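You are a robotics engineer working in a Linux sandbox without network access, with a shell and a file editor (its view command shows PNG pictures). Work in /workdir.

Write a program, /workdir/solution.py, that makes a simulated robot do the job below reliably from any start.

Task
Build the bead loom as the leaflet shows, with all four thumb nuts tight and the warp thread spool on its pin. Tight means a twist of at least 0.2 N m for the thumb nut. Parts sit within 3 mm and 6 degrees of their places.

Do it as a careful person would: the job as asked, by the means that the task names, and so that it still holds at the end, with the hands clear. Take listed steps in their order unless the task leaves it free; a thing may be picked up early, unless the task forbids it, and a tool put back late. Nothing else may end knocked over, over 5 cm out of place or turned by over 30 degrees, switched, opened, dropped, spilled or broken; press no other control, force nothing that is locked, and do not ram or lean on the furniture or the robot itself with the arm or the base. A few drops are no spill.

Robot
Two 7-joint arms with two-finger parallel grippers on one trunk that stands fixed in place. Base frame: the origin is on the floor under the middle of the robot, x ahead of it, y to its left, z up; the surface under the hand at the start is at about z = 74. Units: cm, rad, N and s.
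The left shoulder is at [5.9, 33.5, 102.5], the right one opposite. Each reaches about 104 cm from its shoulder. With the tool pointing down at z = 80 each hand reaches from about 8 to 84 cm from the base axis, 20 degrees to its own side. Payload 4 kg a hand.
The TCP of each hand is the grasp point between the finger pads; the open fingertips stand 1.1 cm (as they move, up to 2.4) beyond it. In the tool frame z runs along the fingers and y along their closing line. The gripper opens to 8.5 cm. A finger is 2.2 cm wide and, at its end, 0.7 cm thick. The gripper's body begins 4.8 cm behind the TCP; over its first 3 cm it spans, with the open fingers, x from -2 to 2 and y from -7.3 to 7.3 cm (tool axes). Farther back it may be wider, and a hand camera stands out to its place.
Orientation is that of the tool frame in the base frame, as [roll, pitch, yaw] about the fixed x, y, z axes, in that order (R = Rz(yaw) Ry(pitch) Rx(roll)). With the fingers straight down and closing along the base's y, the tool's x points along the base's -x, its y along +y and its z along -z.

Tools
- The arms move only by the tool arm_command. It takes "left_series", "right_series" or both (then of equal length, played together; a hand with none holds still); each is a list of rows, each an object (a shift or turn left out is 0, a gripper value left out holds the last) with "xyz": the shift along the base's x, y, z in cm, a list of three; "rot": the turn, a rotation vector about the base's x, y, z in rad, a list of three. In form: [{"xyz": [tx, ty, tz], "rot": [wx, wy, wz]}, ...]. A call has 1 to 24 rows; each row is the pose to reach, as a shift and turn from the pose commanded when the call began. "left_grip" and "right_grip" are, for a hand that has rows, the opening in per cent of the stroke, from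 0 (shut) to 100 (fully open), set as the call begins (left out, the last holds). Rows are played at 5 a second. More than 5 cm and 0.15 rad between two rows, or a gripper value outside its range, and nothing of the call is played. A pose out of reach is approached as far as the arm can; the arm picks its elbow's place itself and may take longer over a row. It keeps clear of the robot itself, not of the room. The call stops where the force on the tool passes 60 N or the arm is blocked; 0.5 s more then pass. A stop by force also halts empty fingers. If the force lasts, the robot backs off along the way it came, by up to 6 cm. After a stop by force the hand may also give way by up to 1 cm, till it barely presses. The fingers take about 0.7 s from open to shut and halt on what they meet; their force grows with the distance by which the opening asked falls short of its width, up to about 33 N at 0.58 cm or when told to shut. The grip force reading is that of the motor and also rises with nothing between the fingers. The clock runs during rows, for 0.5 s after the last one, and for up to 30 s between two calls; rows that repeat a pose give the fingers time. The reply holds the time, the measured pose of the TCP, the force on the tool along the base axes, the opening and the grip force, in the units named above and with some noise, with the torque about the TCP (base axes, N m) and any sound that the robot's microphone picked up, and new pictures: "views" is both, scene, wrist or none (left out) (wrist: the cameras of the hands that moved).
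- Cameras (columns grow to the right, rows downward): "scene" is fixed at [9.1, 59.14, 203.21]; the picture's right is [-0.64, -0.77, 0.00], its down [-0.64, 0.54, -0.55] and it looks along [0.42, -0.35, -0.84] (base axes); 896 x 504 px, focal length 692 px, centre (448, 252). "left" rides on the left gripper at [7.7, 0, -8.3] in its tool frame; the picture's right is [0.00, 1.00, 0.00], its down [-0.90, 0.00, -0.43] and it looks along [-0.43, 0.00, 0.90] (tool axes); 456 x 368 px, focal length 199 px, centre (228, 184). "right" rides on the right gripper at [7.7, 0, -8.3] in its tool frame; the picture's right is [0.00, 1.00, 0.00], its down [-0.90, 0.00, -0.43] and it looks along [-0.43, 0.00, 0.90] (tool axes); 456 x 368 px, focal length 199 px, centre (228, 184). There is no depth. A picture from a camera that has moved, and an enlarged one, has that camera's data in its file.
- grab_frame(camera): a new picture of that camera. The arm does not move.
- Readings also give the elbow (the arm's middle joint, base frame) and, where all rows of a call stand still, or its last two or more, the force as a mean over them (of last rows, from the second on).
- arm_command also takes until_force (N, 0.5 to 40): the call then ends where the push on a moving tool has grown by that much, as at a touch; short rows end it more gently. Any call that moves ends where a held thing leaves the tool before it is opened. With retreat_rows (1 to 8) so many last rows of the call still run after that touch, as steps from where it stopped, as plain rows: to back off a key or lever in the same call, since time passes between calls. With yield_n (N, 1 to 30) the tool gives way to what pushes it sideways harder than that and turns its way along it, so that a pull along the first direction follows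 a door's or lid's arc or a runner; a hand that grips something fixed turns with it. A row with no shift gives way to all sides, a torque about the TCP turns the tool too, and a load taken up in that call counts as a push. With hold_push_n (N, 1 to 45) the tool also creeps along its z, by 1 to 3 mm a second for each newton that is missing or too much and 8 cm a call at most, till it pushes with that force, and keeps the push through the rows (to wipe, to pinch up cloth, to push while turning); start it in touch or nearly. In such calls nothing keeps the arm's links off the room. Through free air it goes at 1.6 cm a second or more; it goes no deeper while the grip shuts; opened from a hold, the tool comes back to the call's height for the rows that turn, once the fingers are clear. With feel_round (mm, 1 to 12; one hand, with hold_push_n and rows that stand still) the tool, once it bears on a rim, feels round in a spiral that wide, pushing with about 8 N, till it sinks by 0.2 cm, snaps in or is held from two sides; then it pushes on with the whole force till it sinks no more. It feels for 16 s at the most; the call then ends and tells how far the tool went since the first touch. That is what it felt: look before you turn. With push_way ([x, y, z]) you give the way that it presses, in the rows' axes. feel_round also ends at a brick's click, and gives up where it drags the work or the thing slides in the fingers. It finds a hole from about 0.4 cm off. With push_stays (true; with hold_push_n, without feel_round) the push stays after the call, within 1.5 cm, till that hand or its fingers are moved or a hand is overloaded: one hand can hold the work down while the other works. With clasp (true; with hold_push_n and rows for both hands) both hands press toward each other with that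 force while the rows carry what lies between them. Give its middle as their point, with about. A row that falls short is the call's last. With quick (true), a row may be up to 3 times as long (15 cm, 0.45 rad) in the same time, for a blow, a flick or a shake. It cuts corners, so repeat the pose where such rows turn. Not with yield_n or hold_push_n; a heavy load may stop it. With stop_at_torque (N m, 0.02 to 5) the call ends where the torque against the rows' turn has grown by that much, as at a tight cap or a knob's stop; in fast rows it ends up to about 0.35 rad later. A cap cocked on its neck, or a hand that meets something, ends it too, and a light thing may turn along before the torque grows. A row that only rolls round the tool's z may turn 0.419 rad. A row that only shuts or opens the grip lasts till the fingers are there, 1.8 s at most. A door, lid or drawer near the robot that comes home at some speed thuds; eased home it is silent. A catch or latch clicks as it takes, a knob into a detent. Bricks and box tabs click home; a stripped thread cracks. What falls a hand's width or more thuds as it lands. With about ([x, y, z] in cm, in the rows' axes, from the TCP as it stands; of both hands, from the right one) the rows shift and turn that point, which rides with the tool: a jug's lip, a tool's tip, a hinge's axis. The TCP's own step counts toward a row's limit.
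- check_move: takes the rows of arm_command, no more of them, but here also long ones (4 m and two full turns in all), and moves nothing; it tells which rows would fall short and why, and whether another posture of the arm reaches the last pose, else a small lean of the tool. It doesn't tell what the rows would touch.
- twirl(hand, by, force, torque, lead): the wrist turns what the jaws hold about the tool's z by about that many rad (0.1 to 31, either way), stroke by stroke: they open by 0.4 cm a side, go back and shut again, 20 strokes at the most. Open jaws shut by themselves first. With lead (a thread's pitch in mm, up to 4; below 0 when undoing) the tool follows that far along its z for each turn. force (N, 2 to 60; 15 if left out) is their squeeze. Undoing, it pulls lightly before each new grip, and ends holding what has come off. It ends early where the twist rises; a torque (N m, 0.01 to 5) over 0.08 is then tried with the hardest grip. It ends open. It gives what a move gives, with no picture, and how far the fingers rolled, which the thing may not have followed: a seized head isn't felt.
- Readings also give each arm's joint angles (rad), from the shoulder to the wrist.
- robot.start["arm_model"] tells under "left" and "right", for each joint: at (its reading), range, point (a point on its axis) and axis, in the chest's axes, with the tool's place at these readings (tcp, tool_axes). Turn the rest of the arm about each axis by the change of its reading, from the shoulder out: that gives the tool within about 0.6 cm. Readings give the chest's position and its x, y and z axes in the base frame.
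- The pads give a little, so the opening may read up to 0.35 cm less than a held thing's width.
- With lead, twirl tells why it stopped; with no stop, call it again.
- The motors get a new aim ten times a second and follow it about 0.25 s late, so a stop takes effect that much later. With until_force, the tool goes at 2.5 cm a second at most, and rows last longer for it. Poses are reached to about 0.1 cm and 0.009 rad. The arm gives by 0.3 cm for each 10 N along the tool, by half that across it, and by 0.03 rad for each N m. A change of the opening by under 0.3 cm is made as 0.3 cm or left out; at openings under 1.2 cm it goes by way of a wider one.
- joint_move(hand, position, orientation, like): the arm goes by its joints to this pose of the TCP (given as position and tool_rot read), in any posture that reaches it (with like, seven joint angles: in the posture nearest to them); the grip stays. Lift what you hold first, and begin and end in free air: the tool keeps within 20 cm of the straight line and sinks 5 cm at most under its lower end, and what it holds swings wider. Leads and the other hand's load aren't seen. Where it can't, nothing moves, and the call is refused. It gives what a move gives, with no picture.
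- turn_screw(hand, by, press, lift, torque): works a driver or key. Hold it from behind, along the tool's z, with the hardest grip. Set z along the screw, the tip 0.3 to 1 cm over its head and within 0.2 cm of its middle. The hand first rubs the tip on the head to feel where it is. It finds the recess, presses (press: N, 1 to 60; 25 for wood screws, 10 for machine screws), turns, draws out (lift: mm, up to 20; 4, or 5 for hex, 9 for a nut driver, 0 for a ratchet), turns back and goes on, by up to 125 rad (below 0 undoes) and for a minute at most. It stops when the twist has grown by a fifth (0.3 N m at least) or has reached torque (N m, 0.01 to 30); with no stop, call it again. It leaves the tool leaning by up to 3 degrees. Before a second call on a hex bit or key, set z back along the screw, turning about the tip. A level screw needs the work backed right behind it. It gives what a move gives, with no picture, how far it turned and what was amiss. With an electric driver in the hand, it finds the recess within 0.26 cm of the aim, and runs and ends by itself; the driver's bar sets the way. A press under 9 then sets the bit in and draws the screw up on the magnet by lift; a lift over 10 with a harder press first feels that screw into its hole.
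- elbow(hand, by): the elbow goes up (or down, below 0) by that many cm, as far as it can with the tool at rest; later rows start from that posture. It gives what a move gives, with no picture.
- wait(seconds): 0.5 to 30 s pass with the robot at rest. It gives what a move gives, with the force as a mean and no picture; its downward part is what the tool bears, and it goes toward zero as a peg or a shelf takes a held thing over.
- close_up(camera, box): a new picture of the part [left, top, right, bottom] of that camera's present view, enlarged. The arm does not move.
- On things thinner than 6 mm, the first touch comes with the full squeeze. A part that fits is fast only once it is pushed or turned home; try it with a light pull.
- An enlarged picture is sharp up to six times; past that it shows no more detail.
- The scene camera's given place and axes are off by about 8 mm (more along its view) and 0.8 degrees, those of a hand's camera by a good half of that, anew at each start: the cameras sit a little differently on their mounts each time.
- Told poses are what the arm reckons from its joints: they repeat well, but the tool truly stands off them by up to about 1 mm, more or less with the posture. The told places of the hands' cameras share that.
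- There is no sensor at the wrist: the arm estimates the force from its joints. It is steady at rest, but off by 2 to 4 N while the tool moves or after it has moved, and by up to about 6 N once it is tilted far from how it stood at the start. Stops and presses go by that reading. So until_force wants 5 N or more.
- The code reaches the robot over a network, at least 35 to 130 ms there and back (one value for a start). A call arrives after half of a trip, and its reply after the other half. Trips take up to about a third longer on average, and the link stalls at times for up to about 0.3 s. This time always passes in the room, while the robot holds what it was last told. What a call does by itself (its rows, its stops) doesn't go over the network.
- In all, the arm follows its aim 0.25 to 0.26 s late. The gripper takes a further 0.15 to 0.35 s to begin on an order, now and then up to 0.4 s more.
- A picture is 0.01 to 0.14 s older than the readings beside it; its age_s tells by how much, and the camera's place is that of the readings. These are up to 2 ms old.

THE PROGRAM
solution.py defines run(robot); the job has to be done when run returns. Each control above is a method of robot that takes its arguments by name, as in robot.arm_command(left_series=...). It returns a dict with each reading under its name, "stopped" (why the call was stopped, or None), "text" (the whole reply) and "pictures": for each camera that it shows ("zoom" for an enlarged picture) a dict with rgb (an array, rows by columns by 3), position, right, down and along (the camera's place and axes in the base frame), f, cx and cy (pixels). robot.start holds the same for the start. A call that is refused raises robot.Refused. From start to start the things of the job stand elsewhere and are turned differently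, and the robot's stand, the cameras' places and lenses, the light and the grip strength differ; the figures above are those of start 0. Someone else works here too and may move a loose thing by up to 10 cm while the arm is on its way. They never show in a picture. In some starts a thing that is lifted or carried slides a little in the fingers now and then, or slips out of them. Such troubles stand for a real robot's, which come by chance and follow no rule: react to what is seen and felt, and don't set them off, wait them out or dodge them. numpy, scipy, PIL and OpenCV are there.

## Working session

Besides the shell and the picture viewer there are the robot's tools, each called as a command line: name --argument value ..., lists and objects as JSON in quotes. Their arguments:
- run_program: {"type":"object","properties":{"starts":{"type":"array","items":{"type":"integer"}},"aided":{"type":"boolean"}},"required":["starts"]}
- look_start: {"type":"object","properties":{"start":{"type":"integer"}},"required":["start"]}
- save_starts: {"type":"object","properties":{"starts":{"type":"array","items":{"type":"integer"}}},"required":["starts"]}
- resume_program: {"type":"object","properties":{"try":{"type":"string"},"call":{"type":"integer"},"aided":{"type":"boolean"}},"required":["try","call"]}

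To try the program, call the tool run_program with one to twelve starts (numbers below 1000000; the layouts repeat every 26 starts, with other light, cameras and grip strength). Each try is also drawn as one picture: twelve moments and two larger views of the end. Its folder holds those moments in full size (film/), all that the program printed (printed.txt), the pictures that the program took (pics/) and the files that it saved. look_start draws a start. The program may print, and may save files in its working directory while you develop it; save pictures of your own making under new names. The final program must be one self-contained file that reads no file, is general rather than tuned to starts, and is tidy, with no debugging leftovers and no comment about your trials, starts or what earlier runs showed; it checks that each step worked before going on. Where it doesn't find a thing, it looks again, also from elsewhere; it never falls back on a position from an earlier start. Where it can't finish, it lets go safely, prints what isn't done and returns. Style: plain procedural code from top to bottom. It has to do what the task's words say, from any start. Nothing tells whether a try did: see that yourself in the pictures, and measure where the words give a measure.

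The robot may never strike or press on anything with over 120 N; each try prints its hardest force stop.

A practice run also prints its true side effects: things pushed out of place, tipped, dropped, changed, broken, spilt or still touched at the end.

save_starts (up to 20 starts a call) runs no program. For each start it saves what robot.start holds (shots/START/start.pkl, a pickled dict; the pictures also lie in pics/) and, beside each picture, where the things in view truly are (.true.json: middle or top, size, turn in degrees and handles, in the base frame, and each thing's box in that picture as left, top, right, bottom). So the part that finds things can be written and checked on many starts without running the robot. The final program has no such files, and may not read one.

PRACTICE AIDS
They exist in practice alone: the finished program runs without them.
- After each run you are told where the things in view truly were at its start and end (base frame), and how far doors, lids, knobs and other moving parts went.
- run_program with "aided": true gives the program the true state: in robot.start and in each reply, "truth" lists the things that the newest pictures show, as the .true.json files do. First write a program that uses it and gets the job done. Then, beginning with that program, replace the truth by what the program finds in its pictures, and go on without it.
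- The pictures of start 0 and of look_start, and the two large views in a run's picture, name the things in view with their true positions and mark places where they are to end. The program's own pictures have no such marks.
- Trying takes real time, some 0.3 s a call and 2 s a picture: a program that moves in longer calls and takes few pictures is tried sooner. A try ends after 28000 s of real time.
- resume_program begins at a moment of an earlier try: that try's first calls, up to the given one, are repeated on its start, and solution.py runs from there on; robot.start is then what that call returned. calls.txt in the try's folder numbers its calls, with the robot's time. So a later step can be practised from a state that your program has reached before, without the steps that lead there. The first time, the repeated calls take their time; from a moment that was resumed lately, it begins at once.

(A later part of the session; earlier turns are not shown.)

run_program --starts '[3,6,8,12,13,25]' --aided true

```text
start 3: the program ran to its end; ended at 113 s after 81 calls; force stops 0; side effects: none; picture: runs/009_start3/film.png
truly, at the start (base frame, cm): loom base middle [56.2, 2.5, 77.9], turned -92.0 degrees; loom side middle [65.3, 37.9, 76.0], turned 5.0 degrees; loom top rail middle [54.6, 32.7, 74.6], turned -179.0 degrees; warp roller middle [74.7, -31.7, 75.3], turned -142.0 degrees; spring bridge middle [40.9, -24.3, 75.7], turned 151.0 degrees; loom side middle [51.0, 46.9, 76.0], turned -165.0 degrees; loom top rail middle [51.1, 26.9, 74.6], turned 2.0 degrees; warp roller middle [57.8, -37.4, 75.3], turned -175.0 degrees; spring bridge middle [42.2, -13.1, 75.7], turned 114.0 degrees; warp thread spool middle [63.3, -25.0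, 76.6], turned -179.0 degrees; thumb nut middle [69.6, 9.3, 74.8], turned 27.0 degrees; thumb nut middle [66.8, 2.1, 74.8], turned -51.0 degrees; thumb nut middle [45.8, 12.7, 74.8], turned 103.0 degrees; thumb nut middle [48.6, -19.9, 74.8], turned -148.0 degrees
truly, at the end (base frame, cm): loom base middle [56.2, 2.5, 77.9], turned -92.0 degrees; loom side middle [65.3, 37.9, 76.0], turned 5.0 degrees; loom top rail middle [54.6, 32.7, 74.6], turned -179.0 degrees; warp roller middle [74.7, -31.7, 75.3], turned -142.0 degrees; spring bridge middle [40.9, -24.3, 75.7], turned 151.0 degrees; loom side middle [51.0, 46.9, 76.0], turned -165.0 degrees; loom top rail middle [51.1, 26.9, 74.6], turned 2.0 degrees; warp roller middle [57.8, -37.4, 75.3], turned -175.0 degrees; spring bridge middle [42.2, -13.1, 75.7], turned 114.0 degrees; warp thread spool middle [63.3, -25.0, 76.6], turned -179.0 degrees; thumb nut middle [66.8, 2.1, 74.8], turned -51.0 degrees; thumb nut middle [45.8, 12.7, 74.8], turned 103.0 degrees; thumb nut middle [48.6, -19.9, 74.8], turned -148.0 degrees
[([84.8, 8.5, 87.3], -91.0)]

start 6: the program ran to its end; ended at 116 s after 82 calls; force stops 0; side effects: none; picture: runs/009_start6/film.png
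truly, at the start (base frame, cm): loom base middle [70.3, 7.7, 77.9], turned -89.0 degrees; loom side middle [75.5, 47.4, 76.0], turned 11.0 degrees; loom top rail middle [75.9, 31.3, 74.6], turned -173.0 degrees; warp roller middle [89.8, -7.8, 75.3], turned -174.0 degrees; spring bridge middle [82.0, -27.1, 75.7], turned 22.0 degrees; loom side middle [71.2, 57.5, 76.0], turned -15.0 degrees; loom top rail middle [68.1, 38.9, 74.6], turned 176.0 degrees; warp roller middle [71.5, -27.4, 75.3], turned 142.0 degrees; spring bridge middle [60.5, -27.3, 75.7], turned -136.0 degrees; warp thread spool middle [56.8, -17.7, 76.6], turned -168.0 degrees; thumb nut middle [82.7, 1.0, 74.8], turned 69.0 degrees; thumb nut middle [59.8, 23.0, 74.8], turned 154.0 degrees; thumb nut middle [75.5, -16.8, 74.8], turned -110.0 degrees; thumb nut middle [55.8, 7.3, 74.8], turned 131.0 degrees
truly, at the end (base frame, cm): loom base middle [70.3, 7.7, 77.9], turned -89.0 degrees; loom side middle [75.5, 47.4, 76.0], turned 11.0 degrees; loom top rail middle [75.9, 31.3, 74.6], turned -173.0 degrees; warp roller middle [89.8, -7.8, 75.3], turned -174.0 degrees; spring bridge middle [82.0, -27.1, 75.7], turned 22.0 degrees; loom side middle [71.2, 57.5, 76.0], turned -15.0 degrees; loom top rail middle [68.1, 38.9, 74.6], turned 176.0 degrees; warp roller middle [71.5, -27.4, 75.3], turned 142.0 degrees; spring bridge middle [60.5, -27.3, 75.7], turned -136.0 degrees; warp thread spool middle [56.8, -17.7, 76.6], turned -168.0 degrees; thumb nut middle [82.7, 1.0, 74.8], turned 69.0 degrees; thumb nut middle [59.8, 23.0, 74.8], turned 154.0 degrees; thumb nut middle [75.5, -16.8, 74.8], turned -110.0 degrees; thumb nut middle [55.8, 7.3, 74.8], turned 131.0 degrees
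move left [71.2 57.5 87. ] err 0.28 0.002 reach 71.4 [-0.389, 1.154, -0.154, 0.476, 0.138, 1.515, 0.581] None
[([104.0, 23.0, 87.3], -86.0)]

start 8: the program ran to its end; ended at 114 s after 81 calls; force stops 0; side effects: none; picture: runs/009_start8/film.png
truly, at the start (base frame, cm): loom base middle [72.6, -1.7, 77.9], turned -78.0 degrees; loom side middle [64.8, 49.8, 76.0], turned 1.0 degrees; loom top rail middle [62.8, 21.3, 74.6], turned -2.0 degrees; warp roller middle [68.9, -29.6, 75.3], turned -97.0 degrees; spring bridge middle [58.0, -44.6, 75.7], turned 54.0 degrees; loom side middle [71.3, 41.8, 76.0], turned 6.0 degrees; loom top rail middle [62.6, 27.9, 74.6], turned 2.0 degrees; warp roller middle [90.0, -37.1, 75.3], turned 114.0 degrees; spring bridge middle [52.4, -36.6, 75.7], turned 71.0 degrees; warp thread spool middle [51.7, -26.4, 76.6], turned -82.0 degrees; thumb nut middle [50.7, 35.4, 74.8], turned -91.0 degrees; thumb nut middle [70.9, 34.5, 74.8], turned 150.0 degrees; thumb nut middle [57.6, 0.5, 74.8], turned -164.0 degrees; thumb nut middle [58.1, 5.4, 74.8], turned -159.0 degrees
truly, at the end (base frame, cm): loom base middle [72.6, -1.7, 77.9], turned -78.0 degrees; loom side middle [64.8, 49.8, 76.0], turned 1.0 degrees; loom top rail middle [62.8, 21.3, 74.6], turned -2.0 degrees; warp roller middle [68.9, -29.6, 75.3], turned -97.0 degrees; spring bridge middle [58.0, -44.6, 75.7], turned 54.0 degrees; loom side middle [71.3, 41.8, 76.0], turned 6.0 degrees; loom top rail middle [62.6, 27.9, 74.6], turned 2.0 degrees; warp roller middle [90.0, -37.1, 75.3], turned 114.0 degrees; spring bridge middle [52.4, -36.6, 75.7], turned 71.0 degrees; warp thread spool middle [51.7, -26.4, 76.6], turned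 -82.0 degrees; thumb nut middle [50.7, 35.4, 74.8], turned -91.0 degrees; thumb nut middle [70.9, 34.5, 74.8], turned 150.0 degrees; thumb nut middle [57.6, 0.5, 74.8], turned -164.0 degrees; thumb nut middle [58.1, 5.4, 74.8], turned -159.0 degrees
[([96.5, 1.6, 87.3], -91.0)]

start 12: the program ran to its end; ended at 114 s after 82 calls; force stops 0; side effects: none; picture: runs/009_start12/film.png
truly, at the start (base frame, cm): loom base middle [66.7, 0.7, 77.9], turned -90.0 degrees; loom side middle [61.2, 36.3, 76.0], turned -13.0 degrees; loom top rail middle [64.4, 21.5, 74.6], turned 0.0 degrees; warp roller middle [53.9, -14.2, 75.3], turned -147.0 degrees; spring bridge middle [66.7, -42.2, 75.7], turned 130.0 degrees; loom side middle [61.0, 49.3, 76.0], turned -10.0 degrees; loom top rail middle [63.7, 28.5, 74.6], turned -3.0 degrees; warp roller middle [56.7, -42.6, 75.3], turned -4.0 degrees; spring bridge middle [80.1, -26.3, 75.7], turned -176.0 degrees; warp thread spool middle [68.4, -24.2, 76.6], turned -112.0 degrees; thumb nut middle [53.9, -3.0, 74.8], turned 145.0 degrees; thumb nut middle [51.5, 5.6, 74.8], turned -158.0 degrees; thumb nut middle [65.8, -29.9, 74.8], turned -108.0 degrees; thumb nut middle [78.1, -3.5, 74.8], turned 142.0 degrees
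truly, at the end (base frame, cm): loom base middle [66.7, 0.7, 77.9], turned -90.0 degrees; loom side middle [61.2, 36.3, 76.0], turned -13.0 degrees; loom top rail middle [64.4, 21.5, 74.6], turned 0.0 degrees; warp roller middle [53.9, -14.2, 75.3], turned -147.0 degrees; spring bridge middle [66.7, -42.2, 75.7], turned 130.0 degrees; loom side middle [61.0, 49.3, 76.0], turned -10.0 degrees; loom top rail middle [63.7, 28.5, 74.6], turned -3.0 degrees; warp roller middle [56.7, -42.6, 75.3], turned -4.0 degrees; spring bridge middle [80.1, -26.3, 75.7], turned -176.0 degrees; warp thread spool middle [68.4, -24.2, 76.6], turned -112.0 degrees; thumb nut middle [53.9, -3.0, 74.8], turned 145.0 degrees; thumb nut middle [51.5, 5.6, 74.8], turned -158.0 degrees; thumb nut middle [65.8, -29.9, 74.8], turned -108.0 degrees; thumb nut middle [78.1, -3.5, 74.8], turned 142.0 degrees
[([97.6, 12.0, 87.3], -78.0)]

start 13: the program ran to its end; ended at 107 s after 81 calls; force stops 0; side effects: none; picture: runs/009_start13/film.png
truly, at the start (base frame, cm): loom base middle [68.1, 8.6, 77.9], turned 89.0 degrees; loom side middle [73.6, 42.8, 76.0], turned 180.0 degrees; loom top rail middle [66.7, 55.6, 74.6], turned 12.0 degrees; warp roller middle [83.6, -4.4, 75.3], turned -52.0 degrees; spring bridge middle [80.8, -18.4, 75.7], turned -80.0 degrees; loom side middle [68.0, 46.3, 76.0], turned 0.0 degrees; loom top rail middle [72.8, 36.2, 74.6], turned -170.0 degrees; warp roller middle [72.5, -41.7, 75.3], turned -96.0 degrees; spring bridge middle [70.0, -27.7, 75.7], turned 128.0 degrees; warp thread spool middle [57.4, -20.8, 76.6], turned 110.0 degrees; thumb nut middle [63.4, -17.3, 74.8], turned -109.0 degrees; thumb nut middle [57.2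, 3.6, 74.8], turned 126.0 degrees; thumb nut middle [55.0, 21.8, 74.8], turned -87.0 degrees; thumb nut middle [69.9, -13.8, 74.8], turned -17.0 degrees
truly, at the end (base frame, cm): loom base middle [68.1, 8.6, 77.9], turned 89.0 degrees; loom side middle [73.6, 42.8, 76.0], turned 180.0 degrees; loom top rail middle [66.7, 55.6, 74.6], turned 12.0 degrees; warp roller middle [83.6, -4.4, 75.3], turned -52.0 degrees; spring bridge middle [80.8, -18.4, 75.7], turned -80.0 degrees; loom side middle [68.0, 46.3, 76.0], turned 0.0 degrees; loom top rail middle [72.8, 36.2, 74.6], turned -170.0 degrees; warp roller middle [72.5, -41.7, 75.3], turned -96.0 degrees; spring bridge middle [70.0, -27.7, 75.7], turned 128.0 degrees; warp thread spool middle [57.4, -20.8, 76.6], turned 110.0 degrees; thumb nut middle [63.4, -17.3, 74.8], turned -109.0 degrees; thumb nut middle [57.2, 3.6, 74.8], turned 126.0 degrees; thumb nut middle [55.0, 21.8, 74.8], turned -87.0 degrees; thumb nut middle [69.9, -13.8, 74.8], turned -17.0 degrees
[([104.2, 4.9, 87.3], -94.0)]

start 25: the program ran to its end; ended at 113 s after 81 calls; force stops 0; side effects: none; picture: runs/009_start25/film.png
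truly, at the start (base frame, cm): loom base middle [45.9, -12.3, 77.9], turned -94.0 degrees; loom side middle [39.6, 19.3, 76.0], turned 154.0 degrees; loom top rail middle [61.1, -4.3, 74.6], turned -79.0 degrees; warp roller middle [66.8, -33.3, 75.3], turned -106.0 degrees; spring bridge middle [32.3, -37.0, 75.7], turned -122.0 degrees; loom side middle [54.1, 31.0, 76.0], turned 4.0 degrees; loom top rail middle [46.1, 37.9, 74.6], turned -176.0 degrees; warp roller middle [49.8, -51.1, 75.3], turned -131.0 degrees; spring bridge middle [31.7, -11.7, 75.7], turned -129.0 degrees; warp thread spool middle [52.3, -40.5, 76.6], turned 115.0 degrees; thumb nut middle [61.4, 14.4, 74.8], turned -67.0 degrees; thumb nut middle [45.1, -38.7, 74.8], turned 49.0 degrees; thumb nut middle [34.5, -24.6, 74.8], turned -155.0 degrees; thumb nut middle [31.3, -49.7, 74.8], turned -176.0 degrees
truly, at the end (base frame, cm): loom base middle [45.9, -12.3, 77.9], turned -94.0 degrees; loom side middle [39.6, 19.3, 76.0], turned 154.0 degrees; loom top rail middle [61.1, -4.3, 74.6], turned -79.0 degrees; warp roller middle [66.8, -33.3, 75.3], turned -106.0 degrees; spring bridge middle [32.3, -37.0, 75.7], turned -122.0 degrees; loom side middle [54.1, 31.0, 76.0], turned 4.0 degrees; loom top rail middle [46.1, 37.9, 74.6], turned -176.0 degrees; warp roller middle [49.8, -51.1, 75.3], turned -131.0 degrees; spring bridge middle [31.7, -11.7, 75.7], turned -129.0 degrees; warp thread spool middle [52.3, -40.5, 76.6], turned 115.0 degrees; thumb nut middle [61.4, 14.4, 74.8], turned -67.0 degrees; thumb nut middle [45.1, -38.7, 74.8], turned 49.0 degrees; thumb nut middle [34.5, -24.6, 74.8], turned -155.0 degrees; thumb nut middle [31.3, -49.7, 74.8], turned -176.0 degrees
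[([80.1, -0.4, 87.3], -87.0)]
```

```bash
cd /workdir && ls -la . src dev runs | head -100 && cat src/a_shapes.py
```

```text
.:
total 40
drwxr-xr-x  8 agent agent 4096 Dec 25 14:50 .
drwxr-xr-x 22 root  root  4096 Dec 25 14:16 ..
drwxr-xr-x  2 agent agent 4096 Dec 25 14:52 dev
drwxr-xr-x  2 agent agent 4096 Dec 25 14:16 pics
drwxr-xr-x 18 agent agent 4096 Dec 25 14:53 runs
drwxr-xr-x 28 agent agent 4096 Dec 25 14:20 shots
-rw-r--r--  1 agent agent 4593 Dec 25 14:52 solution.py
drwxr-xr-x  2 agent agent 4096 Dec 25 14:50 src
drwxr-xr-x  3 agent agent 4096 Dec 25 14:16 start0

dev:
total 56
drwxr-xr-x 2 agent agent 4096 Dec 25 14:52 .
drwxr-xr-x 8 agent agent 4096 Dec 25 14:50 ..
-rw-r--r-- 1 agent agent 1880 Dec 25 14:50 dv.py
-rw-r--r-- 1 agent agent 1939 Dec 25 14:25 e1.py
-rw-r--r-- 1 agent agent 2665 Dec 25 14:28 e2.py
-rw-r--r-- 1 agent agent 1408 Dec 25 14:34 e3.py
-rw-r--r-- 1 agent agent 3984 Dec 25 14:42 e4.py
-rw-r--r-- 1 agent agent 1541 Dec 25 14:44 e5.py
-rw-r--r-- 1 agent agent 4593 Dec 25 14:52 e6.py
-rw-r--r-- 1 agent agent 1869 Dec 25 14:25 lib0.py
-rw-r--r-- 1 agent agent 2026 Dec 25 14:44 lib1.py
-rw-r--r-- 1 agent agent  547 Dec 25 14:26 mont.py
-rw-r--r-- 1 agent agent 1216 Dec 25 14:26 util.py

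runs:
total 72
drwxr-xr-x 18 agent agent 4096 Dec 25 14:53 .
drwxr-xr-x  8 agent agent 4096 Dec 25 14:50 ..
drwxr-xr-x  4 agent agent 4096 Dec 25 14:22 003_start2
drwxr-xr-x  4 agent agent 4096 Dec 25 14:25 004_start9
drwxr-xr-x  4 agent agent 4096 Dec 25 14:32 005_start9
drwxr-xr-x  4 agent agent 4096 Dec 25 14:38 006_start9
drwxr-xr-x  4 agent agent 4096 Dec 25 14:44 007_start22
drwxr-xr-x  4 agent agent 4096 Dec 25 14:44 007_start4
drwxr-xr-x  4 agent agent 4096 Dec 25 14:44 007_start9
drwxr-xr-x  4 agent agent 4096 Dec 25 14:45 008_start1
drwxr-xr-x  4 agent agent 4096 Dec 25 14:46 008_start22
drwxr-xr-x  4 agent agent 4096 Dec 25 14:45 008_start6
drwxr-xr-x  4 agent agent 4096 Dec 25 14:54 009_start12
drwxr-xr-x  4 agent agent 4096 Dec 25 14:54 009_start13
drwxr-xr-x  4 agent agent 4096 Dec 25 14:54 009_start25
drwxr-xr-x  4 agent agent 4096 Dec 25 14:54 009_start3
drwxr-xr-x  4 agent agent 4096 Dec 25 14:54 009_start6
drwxr-xr-x  4 agent agent 4096 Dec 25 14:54 009_start8

src:
total 28
drwxr-xr-x 2 agent agent  4096 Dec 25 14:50 .
drwxr-xr-x 8 agent agent  4096 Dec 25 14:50 ..
-rw-r--r-- 1 agent agent  7065 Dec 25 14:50 a_shapes.py
-rw-r--r-- 1 agent agent 11288 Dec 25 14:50 b_vision.py
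"""Builds the bead loom: sides, rollers, bridges, top rails, thumb nuts, spool.

Lengths are in cm and angles in rad. A pose is a 4 x 4 matrix in the robot's base frame.
The parts are found by fitting their outlines to the pictures of the hand cameras.
"""
import cv2
import numpy as np
from scipy.spatial.transform import Rotation

# ---------------------------------------------------------------- poses

UP = np.array([0.0, 0.0, 1.0])


def make_pose(position=(0, 0, 0), turn=(0, 0, 0)):
    """A pose from a position and a rotation vector."""
    pose = np.eye(4)
    pose[:3, :3] = Rotation.from_rotvec(np.array(turn, float)).as_matrix()
    pose[:3, 3] = position
    return pose


def inverse(pose):
    return np.linalg.inv(pose)


def apply(pose, points):
    return np.asarray(points, float) @ pose[:3, :3].T + pose[:3, 3]


def turn_of(pose):
    return Rotation.from_matrix(pose[:3, :3]).as_rotvec()


def yaw_of(pose):
    return np.arctan2(pose[1, 0], pose[0, 0])


def shifted(pose, shift):
    return make_pose(shift) @ pose


def norm(vector):
    return np.linalg.norm(vector, axis=-1)


def wrap(angle, period=2 * np.pi):
    return (angle + period / 2) % period - period / 2


# ---------------------------------------------------------------- shapes

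GREY, TEAL, YELLOW, BROWN, RED, HAND = range(6)


def prism(first, second, colour):
    """The convex solid between two rings of corners: its faces and points on its edges."""
    first, second = np.array(first, float), np.array(second, float)
    count = len(first)
    corners = np.vstack([first, second])
    centre = corners.mean(0)
    cap = np.cross(first[1] - first[0], first[2] - first[1])
    normals = np.vstack([np.cross(np.roll(first, -1, 0) - first, second - first), cap, cap])
    anchors = np.vstack([first, first[0], second[0]])
    normals *= (np.sign(((anchors - centre) * normals).sum(1)) / norm(normals))[:, None]
    edges = []
    for i in range(count):
        j = (i + 1) % count
        for a, b, other in ((first[i], second[i], (i - 1) % count), (first[i], first[j], count),
                            (second[i], second[j], count + 1)):
            steps = max(1, round(norm(b - a) / 0.3))
            edges += [np.r_[a + (b - a) * (k + 0.5) / steps, (b - a) / norm(b - a), normals[i], normals[other], colour]
                      for k in range(steps)]
    return {"normals": normals, "offsets": (normals * anchors).sum(1), "corners": corners, "colour": colour,
            "centre": centre, "radius": norm(corners - centre).max(), "edges": np.array(edges)}


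def block(xs, ys, zs, colour):
    ring = [(xs[0], ys[0]), (xs[1], ys[0]), (xs[1], ys[1]), (xs[0], ys[1])]
    return prism([(x, y, zs[0]) for x, y in ring], [(x, y, zs[1]) for x, y in ring], colour)


def post(x, y, zs, radii, colour, count=24):
    """An upright cone or cylinder."""
    angles = np.arange(count) * 2 * np.pi / count
    return prism(*[[(x + r * np.cos(a), y + r * np.sin(a), z) for a in angles] for z, r in zip(zs, radii)], colour)


def shaft(xs, radii, colour, count=24):
    """A cone or cylinder along the x axis."""
    angles = (np.arange(count) + 0.5) * 2 * np.pi / count
    return prism(*[[(x, r * np.cos(a), r * np.sin(a)) for a in angles] for x, r in zip(xs, radii)], colour)


def rim(x, y, z, radius, colour, facing=1):
    """Points round the mouth of an upright hole, in the form of a solid's edge points."""
    angles = np.arange(20) * np.pi / 10
    return [np.r_[x + radius * np.cos(a), y + radius * np.sin(a), z, -np.sin(a), np.cos(a), 0,
                  0, 0, facing, -np.cos(a), -np.sin(a), 0, colour] for a in angles]


def make_shape(solids, rims=()):
    edges = np.vstack([solid["edges"] for solid in solids])
    rims = np.array(rims, float).reshape(-1, edges.shape[1])
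    corners = np.vstack([solid["corners"] for solid in solids])
    return {"solids": solids, "edges": np.vstack([edges, rims]), "corners": corners,
            "is_rim": np.arange(len(edges) + len(rims)) >= len(edges)}


# The loom's frame: the origin is on the table amid the studs, x runs along the base, away from the pin.
STUD = 4.5
BASE_TOP = 1.8
STUD_TOP = 7.8
PIN_X = -18.0
PIN_TOP = 5.6
BRIDGE_X = 9.2
ROLLER_X = 12.5
STUDS = [(x, y) for y in (-STUD, STUD) for x in (-STUD, STUD)]

SHAPES = {
    "base": make_shape(
        [block((-21.1, 15.4), (-6.6, 6.6), (0, BASE_TOP), BROWN),
         post(PIN_X, 0, (BASE_TOP, PIN_TOP), (0.5, 0.5), YELLOW)]
        + [post(x, y, (BASE_TOP, STUD_TOP), (0.3, 0.3), GREY, 12) for x, y in STUDS]),
    "side": make_shape(
        [block((-14.5, 14.5), (-0.8, 0.8), (0, 2.75), YELLOW), block((-8.4, 8.4), (-0.8, 0.8), (2.75, 4), YELLOW)]
        + [block((s * a, s * b), (-0.8, 0.8), (2.75, z), YELLOW)
           for s in (-1, 1) for a, b, z in ((10.0, 12.0, 4), (12.0, 13.0, 3.12), (13.0, 14.5, 4))],
        [point for x in (-STUD, STUD) for point in rim(x, 0, 4, 0.38, YELLOW) + rim(x, 0, 0, 0.38, YELLOW, -1)]),
    "rail": make_shape(
        [block((-14.5, 14.5), (-0.8, 0.8), (0, 1.2), TEAL)],
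        [point for x in (-STUD, STUD) for point in rim(x, 0, 1.2, 0.38, TEAL) + rim(x, 0, 0, 0.38, TEAL, -1)]),
    "roller": make_shape(
        [shaft((-3.5, 3.5), (1.1, 1.1), YELLOW), shaft((-5.5, 5.5), (0.4, 0.4), GREY, 8)]
        + [shaft((s * 5.5, s * 6.9), (1.35, 1.35), TEAL) for s in (-1, 1)]),
    "bridge": make_shape(
        [block((-5.3, 5.3), (-0.7, 0.7), (0, 1.2), BROWN), block((-3.5, 3.5), (-0.7, 0.7), (1.2, 3.0), BROWN),
         block((-3.2, 3.2), (-0.3, 0.3), (3.0, 3.5), GREY)]),
    "nut": make_shape(
        [post(0, 0, (0, 0.5), (0.8, 0.8), YELLOW), post(0, 0, (0.5, 1.5), (1.29, 1.29), YELLOW),
         post(0, 0, (1.5, 1.6), (1.29, 1.2), YELLOW)]),
    "spool": make_shape(
        [post(0, 0, (0, 0.4), (1.85, 1.85), YELLOW), post(0, 0, (0.4, 4.4), (1.7, 1.5), RED),
         post(0, 0, (4.4, 5.2), (1.0, 1.0), YELLOW)]),
}


def make_thing(kind, pose):
    return {"kind": kind, "shape": SHAPES[kind], "pose": pose}


def tip_reach(width):
    """How far the fingertips stand beyond the TCP at this opening."""
    return 2.39 - 5.7 + np.sqrt(5.7 ** 2 - (width / 2 - 0.65) ** 2)


def hand_shape(width):
    """The fingers and the gripper's body, in the tool frame."""
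    half, tip = width / 2, tip_reach(width)

    def section(x, inner, outer, z, side):
        return [(-x, side * inner, z), (x, side * inner, z), (x, side * outer, z), (-x, side * outer, z)]

    solids = [block((-2, 2), (-4, 4), (-7.8, -5.2), HAND), post(0, 0, (-30, -7.8), (4.6, 3.9), HAND, 12),
              block((-5.8, -3), (-1.8, 1.8), (-12.5, -7), HAND)]
    for s in (-1, 1):
        solids.append(prism(section(1.1, half, half + 0.75, tip, s), section(1.1, half, half + 1.5, tip - 1.8, s), HAND))
        solids.append(prism(section(1.1, half, half + 1.5, tip - 1.8, s), section(1.2, half, half + 1.6, tip - 3.8, s), HAND))
        solids.append(prism(section(1.95, half + 0.3, half + 3.1, tip - 3.8, s),
                            section(1.95, 0.7, 6.1 + 0.14 * width, -7.5, s), HAND))
    return {"solids": solids}
```

```bash
cd /workdir && cat src/b_vision.py && cat dev/dv.py && cat dev/lib1.py && cat dev/mont.py
```

```text
# ---------------------------------------------------------------- pictures

HANDS = ("left", "right")
CAMERA_TILT = 0.4452
NOMINAL_MOUNT = make_pose((7.68, 0, -8.285), (0, -CAMERA_TILT, 0)) @ make_pose(turn=(0, 0, np.pi / 2))

world = {}  # all that is known of the table, the things on it and the hands


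def colour_cast(pictures):
    """Gains that make the grey table grey, from whole pictures of one camera."""
    pixels = np.vstack([cv2.blur(p["rgb"], (3, 3))[:200:2, ::2].reshape(-1, 3) for p in pictures]).astype(float)
    pixels = pixels[(pixels.min(1) > 60) & (pixels.max(1) < 248)]
    tints = np.log(pixels / pixels[:, 1:2])
    tint = np.zeros(3)
    for reach in (0.3, 0.15, 0.08, 0.05):
        near = norm(tints - tint) < reach
        if near.any():
            tint = np.median(tints[near], 0)
    return np.exp(-tint)


def colour_classes(rgb, gains):
    """The colour class of each pixel, by its hue and saturation."""
    smooth = cv2.GaussianBlur(rgb.astype(np.float32), (0, 0), 0.7)
    clipped = np.clip((smooth.min(2, keepdims=True) - 225) / 25, 0, 1)
    red, green, blue = np.moveaxis(smooth * (gains + (1 - gains) * clipped), 2, 0)
    hue = np.degrees(np.arctan2(green - blue, red - green))
    strength = np.hypot(green - blue, red - green) / (smooth.max(2) + 25)
    classes = np.full(hue.shape, GREY, np.uint8)
    classes[(np.abs(hue) > 140) & (strength > 0.16)] = TEAL
    classes[(hue > 41) & (hue < 110) & (strength > 0.13)] = YELLOW
    classes[(hue > -4) & (hue <= 41) & (strength > 0.11)] = BROWN
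    classes[(hue > -50) & (hue <= 2) & (strength > 0.33)] = RED
    return classes


def make_view(hand, picture, width):
    """A picture of a hand's camera, with the place of the tool at that moment."""
    camera = np.eye(4)
    axes = np.stack([picture["right"], picture["down"], picture["along"]], 1)
    camera[:3, :3] = Rotation.from_matrix(axes).as_matrix()
    camera[:3, 3] = picture["position"]
    rgb = np.asarray(picture["rgb"])
    return {"hand": hand, "tool": camera @ inverse(NOMINAL_MOUNT), "f": picture["f"],
            "centre": np.array([picture["cx"], picture["cy"]]), "rgb": rgb.astype(np.float32),
            "classes": colour_classes(rgb, world["gains"][hand]), "fingers": hand_shape(width)}


def camera_of(view):
    return view["tool"] @ world["mount"][view["hand"]]


def to_pixels(view, local):
    """Pixels of points that are given in the camera's frame."""
    return view["centre"] + view["f"] * local[..., :2] / np.maximum(local[..., 2:], 0.5)


def sample(image, pixels, mode=cv2.INTER_LINEAR):
    pixels = (pixels - 0.5).astype(np.float32)
    return cv2.remap(image, pixels[..., 0], pixels[..., 1], mode, borderMode=cv2.BORDER_REPLICATE)


def in_picture(view, pixels, margin):
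    height, width = view["classes"].shape
    return ((pixels > margin) & (pixels < np.array([width, height]) - margin)).all(-1)


def first_hits(origin, rays, things):
    """For each ray, where it first meets one of the things (in ray lengths), and the colour there."""
    depth, colour = np.full(len(rays), np.inf), np.full(len(rays), -1)
    lengths = norm(rays)
    for thing in things:
        start, ways = apply(inverse(thing["pose"]), origin), rays @ thing["pose"][:3, :3]
        for solid in thing["shape"]["solids"]:
            to_centre = solid["centre"] - start
            near = np.nonzero(to_centre @ to_centre - (ways @ to_centre / lengths) ** 2 < solid["radius"] ** 2)[0]
            if len(near) == 0:
                continue
            slope = ways[near] @ solid["normals"].T
            slope[np.abs(slope) < 1e-9] = 1e-9
            cross = (solid["offsets"] - solid["normals"] @ start) / slope
            enter, leave = np.where(slope < 0, cross, -np.inf).max(1), np.where(slope > 0, cross, np.inf).min(1)
            hit = (enter < leave) & (enter > 0) & (enter < depth[near])
            depth[near[hit]], colour[near[hit]] = enter[hit], solid["colour"]
    return depth, colour


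def fingers_of(view):
    return {"shape": view["fingers"], "pose": view["tool"]}


# ---------------------------------------------------------------- fitting outlines

def outline(view, thing, others):
    """The points of a thing's outline that should show in the view, with their outward normals in pixels."""
    camera = camera_of(view)
    to_camera = inverse(camera) @ thing["pose"]
    edges, is_rim = thing["shape"]["edges"], thing["shape"]["is_rim"]
    to_eye = inverse(to_camera)[:3, 3] - edges[:, :3]
    facing = (edges[:, 6:9] * to_eye).sum(1) / norm(to_eye), (edges[:, 9:12] * to_eye).sum(1)
    local = apply(to_camera, edges[:, :3])
    keep = np.where(is_rim, facing[0] > 0.3, (facing[0] > 0) != (facing[1] > 0))
    keep &= (edges[:, 12] != GREY) & (local[:, 2] > 2) & in_picture(view, to_pixels(view, local), 4)
    edges, is_rim, local = edges[keep], is_rim[keep], local[keep]
    pixels = to_pixels(view, local)
    along = to_pixels(view, apply(to_camera, edges[:, :3] + 0.01 * edges[:, 3:6])) - pixels
    normal = along[:, ::-1] * (1, -1) / (norm(along)[:, None] + 1e-12)
    outward = edges[:, 9:12] + edges[:, 6:9] * ~is_rim[:, None]
    outward = to_pixels(view, apply(to_camera, edges[:, :3] + 0.01 * outward)) - pixels
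    normal *= np.sign((normal * outward).sum(1))[:, None]
    keep = norm(along) * local[:, 2] / view["f"] > 0.003
    scene = [thing, fingers_of(view)] + [other for other in others if other is not thing]
    for offset in (3, -2):
        rays = np.c_[(pixels + offset * normal - view["centre"]) / view["f"], np.ones(len(pixels))]
        depth, colour = first_hits(camera[:3, 3], rays @ camera[:3, :3].T, scene)
        if offset > 0:
            keep &= np.where(is_rim, colour == edges[:, 12], (colour != edges[:, 12]) & (depth > local[:, 2] - 0.3))
        else:
            keep &= colour == edges[:, 12]
    return {"points": edges[keep, :3], "pixels": pixels[keep], "normal": normal[keep], "colour": edges[keep, 12],
            "is_rim": is_rim[keep], "scale": view["f"] / local[keep, 2]}


def match_edges(view, line, reach):
    """Seeks the edge across each outline point, up to reach (cm) away. Gives its offset in pixels, or nan."""
    if len(line["points"]) == 0:
        return np.zeros(0)
    span = np.maximum(reach * line["scale"], 2.5)
    step = np.maximum(span / 20, 0.5)
    offsets = np.arange(-28, 29) * step[:, None]
    pixels = line["pixels"][:, None] + offsets[..., None] * line["normal"][:, None]
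    rgb = sample(view["rgb"], pixels)
    own = (sample(view["classes"], pixels, cv2.INTER_NEAREST) == line["colour"][:, None]).astype(float)
    light = rgb.max(2)
    middle = np.arange(8, 49)
    inside = np.max([own[:, middle - k] for k in (2, 4, 6)], 0) * 0.5 + (own[:, middle - 4] + own[:, middle - 7]) / 4
    outside = 1 - (own[:, middle + 4] + own[:, middle + 5] + own[:, middle + 7]) / 3
    darker = light[:, middle + 3] < 0.75 * light[:, middle - 3]
    outside = np.where(line["is_rim"][:, None], np.maximum(outside, darker), outside)
    change = norm(rgb[:, 2:] - rgb[:, :-2]) / np.sqrt(light[:, 1:-1] + 30)
    change = np.pad(change, ((0, 0), (1, 1)))
    peak = (change[:, middle] >= change[:, middle - 1]) & (change[:, middle] > change[:, middle + 1])
    valid = peak & (inside > 0.7) & (outside > 0.6) & (change[:, middle] > 0.4) & in_picture(view, pixels[:, middle], 2)
    valid &= np.abs(offsets[:, middle]) <= span[:, None]
    score = valid * change[:, middle] * inside * outside / (1 + (offsets[:, middle] / span[:, None]) ** 2)
    rows, best = np.arange(len(score)), middle[score.argmax(1)]
    before, top, after = (change[rows, best + k] for k in (-1, 0, 1))
    found = offsets[rows, best] + step * np.clip(0.5 * (before - after) / (before - 2 * top + after - 1e-9), -0.5, 0.5)
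    return np.where(valid.any(1), found, np.nan)


def edge_terms(view, thing, line, target):
    """Distances (pixels) from outline points to their edges, and their slopes by the thing's and the camera's pose."""
    to_camera = inverse(camera_of(view)) @ thing["pose"]
    local = apply(to_camera, line["points"])
    pixels, normal = to_pixels(view, local), line["normal"]
    slope = np.c_[normal * view["f"], -(normal * (pixels - view["centre"])).sum(1)] / local[:, 2:]
    own = slope @ to_camera[:3, :3]
    return (((target - pixels) * normal).sum(1), np.c_[own, np.cross(line["points"], own)],
            -np.c_[slope, np.cross(local, slope)])


def fit(views, things, freedom, others=(), reaches=(1.2, 0.6, 0.3, 0.15), mount_freedom=None):
    """Moves the things so that their outlines meet the edges in the views.

    freedom tells how far each may be off: in its own x, y, z, and about these axes.
    With mount_freedom, the camera's place on the hand is fitted along with them.
    Each thing gets "support", the share of its outline that was found, and "spread", how sure its pose is.
    """
    scene = list(things) + [other for other in others if not any(other is thing for thing in things)]
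    hand = views[0]["hand"]
    priors = [inverse(thing["pose"]) for thing in things] + [inverse(world["mount"][hand])]
    limits = np.r_[np.tile(freedom, len(things)), mount_freedom if mount_freedom is not None else np.zeros(6)]
    stiffness = 1 / np.maximum(limits, 1e-5) ** 2
    for reach in reaches:
        matches = []
        for view in views:
            for index, thing in enumerate(things):
                line = outline(view, thing, scene)
                found = match_edges(view, line, reach)
                matches.append((view, index, line, line["pixels"] + found[:, None] * line["normal"]))
        for softness in (1, 0.5, 0.33, 0.25):
            drifts = [prior @ pose for prior, pose in zip(priors, [t["pose"] for t in things] + [world["mount"][hand]])]
            matrix = np.diag(stiffness)
            vector = -stiffness * np.concatenate([np.r_[drift[:3, 3], turn_of(drift)] for drift in drifts])
            tally = np.zeros((len(things), 2))
            for view, index, line, target in matches:
                miss, by_thing, by_camera = edge_terms(view, things[index], line, target)
                found = np.isfinite(miss)
                miss = np.nan_to_num(miss)
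                noise = np.hypot(1.0, 0.07 * line["scale"])
                weight = found / noise ** 2 / (1 + (miss / np.maximum(softness * reach * line["scale"], 0.7)) ** 2) ** 2
                slopes = np.c_[by_thing, by_camera]
                slots = np.r_[6 * index:6 * index + 6, len(limits) - 6:len(limits)]
                matrix[np.ix_(slots, slots)] += slopes.T @ (slopes * weight[:, None])
                vector[slots] += slopes.T @ (weight * miss)
                tally[index] += (found & (np.abs(miss) < 1 + 0.1 * line["scale"])).sum(), len(miss)
            steps = np.linalg.solve(matrix, vector).reshape(-1, 6)
            for thing, step in zip(things, steps):
                thing["pose"] = thing["pose"] @ make_pose(step[:3], step[3:])
            if mount_freedom is not None:
                world["mount"][hand] = world["mount"][hand] @ make_pose(steps[-1, :3], steps[-1, 3:])
    spreads = np.sqrt(np.diag(np.linalg.inv(matrix))).reshape(-1, 6)
    for thing, (met, expected), spread in zip(things, tally, spreads):
        thing.update(support=met / (expected + 3), spread=spread)


import pickle,glob,sys,time
from PIL import Image
for f in sorted(glob.glob('/workdir/src/[a-c]_*.py')): exec(compile(open(f).read(),f,'exec'))
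np.set_printoptions(precision=3,suppress=True,linewidth=170)
KIND={'loom base':'base','loom side':'side','loom top rail':'rail','warp roller':'roller','spring bridge':'bridge','warp thread spool':'spool','thumb nut':'nut'}
def true_thing(t):
    k=KIND[t['name']]; y=np.radians(t['yaw']); c=np.array(t['centre'],float); c[2]=t['foot_top_z'][0]
    if k in('roller','bridge'): y+=np.pi/2
    if k=='roller': c[2]+=1.3
    if k=='base':
        y=np.pi/2+wrap(y-np.pi/2,np.pi); c[:2]+=2.85*np.array([np.cos(y),np.sin(y)])
    return make_thing(k,make_pose(c,(0,0,y)))
def loadlog(f):
    L,T=pickle.load(open(f,'rb'))
    world['gains']={h:colour_cast([p for p in L if p['hand']==h and p['tag']=='survey']) for h in HANDS}
    world['mount']={h:NOMINAL_MOUNT.copy() for h in HANDS}; world['table']=74.0
    V=[dict(make_view(p['hand'],p,p['width']),tag=p['tag']) for p in L]
    return V,[true_thing(t) for t in T if t['name'] in KIND]
PAL=np.array([[128,128,128],[0,200,200],[255,230,0],[120,60,20],[255,0,80]],np.uint8)
def draw(view,things,others=(),k=1,reach=.15):
    im=cv2.resize(view['rgb'].astype(np.uint8),None,fx=k,fy=k,interpolation=cv2.INTER_CUBIC)
    for t in things:
        l=outline(view,t,list(things)+list(others)); f=match_edges(view,l,reach)
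        for p,g,s in zip(l['pixels'],f,l['scale']):
            u,v=(p*k).astype(int); im[max(v-(k>1),0):v+1,max(u-(k>1),0):u+1]=(0,255,0) if abs(g)<1+.1*s else (255,0,255)
    return im
def show(ims,cols=4,out='/tmp/a.png'):
    ims=list(ims); ims+=[ims[0]*0]*(-len(ims)%cols)
    Image.fromarray(np.vstack([np.hstack(ims[i:i+cols]) for i in range(0,len(ims),cols)])).save(out)
def off(a,b):
    d=inverse(b['pose'])@a['pose']; return np.r_[d[:3,3],np.degrees(turn_of(d))]
import numpy as np, pickle, time
from scipy.spatial.transform import Rotation as Rot
ST={}; LOG=[]
SH={'left':np.array([6,33,102.5]),'right':np.array([6,-33,102.5])}
def upd(r):
    for k,v in r.items():
        if k.startswith(('left_','right_')): ST[k]=v
    return r
def pose(h):
    return np.array(ST[h+'_position'],float), Rot.from_euler('xyz',ST[h+'_tool_rot']).as_matrix()
def att(psi,lean=(0,0,0)):
    c,s=np.cos(psi),np.sin(psi)
    return Rot.from_rotvec(lean).as_matrix()@np.array([[c,s,0],[s,-c,0],[0,0,-1.]])
def tilted(psi,t): return att(psi,t*np.array([np.sin(psi),-np.cos(psi),0]))
def split(R,near):
    a=np.cross([0,0,-1],R[:,2]); n=np.linalg.norm(a)
    lean=a/n*np.arctan2(n,-R[2,2]) if n>1e-9 else np.zeros(3)
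    x=Rot.from_rotvec(-lean).apply(R[:,0]); psi=np.arctan2(x[1],x[0])
    return near+(psi-near+np.pi)%(2*np.pi)-np.pi,lean
def head(h,p,R):
    d=p-31*R[:,2]-SH[h]; return np.arctan2(d[1],d[0])
def move(robot,h,p,R,grip=None):
    p=np.array(p,float)
    while True:
        p0,R0=pose(h); q7=ST[h+'_joint angles'][6]*(1 if h=='right' else -1)
        a0,l0=split(R0,head(h,p0,R0)+q7); a1,l1=split(R,head(h,p,R))
        n=max(1,int(np.ceil(max(np.linalg.norm(p-p0)/4,(abs(a1-a0)+np.linalg.norm(l1-l0))/0.14))))
        m=min(n,21)
        rows=[{'xyz':list((p-p0)*k/n),'rot':list(Rot.from_matrix(att(a0+(a1-a0)*k/n,l0+(l1-l0)*k/n)@R0.T).as_rotvec())} for k in range(1,m+1)]
        a={h+'_series':rows}
        if grip is not None: a[h+'_grip']=grip
        r=upd(robot.arm_command(**a))
        if m==n or r['stopped']: break
    p1,R1=pose(h); e=np.linalg.norm(p1-p); er=Rot.from_matrix(R1@R.T).magnitude()
    if e>.25 or er>.02 or r['stopped']: print('move',h,np.round(p,1),'err %.2f %.3f'%(e,er),'reach %.1f'%np.linalg.norm(p-31*R[:,2]-SH[h]),r[h+'_joint angles'],r['stopped'])
def keep(h,pic,tag,r):
    LOG.append(dict(pic,hand=h,tag=tag,tool=pose(h),width=ST[h+'_width'],truth=r.get('truth')))
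def snap(robot,h,tag):
    r=robot.grab_frame(camera=h); keep(h,r['pictures'][h],tag,r)
import sys
from PIL import Image, ImageDraw
def mont(files,out='/tmp/a.png',cols=4,size=(456,368)):
    rows=(len(files)+cols-1)//cols
    W=Image.new('RGB',(size[0]*cols,size[1]*rows))
    for i,f in enumerate(files):
        im=Image.open(f).convert('RGB'); im.thumbnail(size); ImageDraw.Draw(im).text((2,2),f.split('/')[-1][:-4],fill=(255,0,255))
        W.paste(im,((i%cols)*size[0],(i//cols)*size[1]))
    W.save(out)
if __name__=='__main__':
    cols=int(sys.argv[1]); w=int(sys.argv[2])
    mont(sys.argv[3:],cols=cols,size=(w,w*368//456))
```

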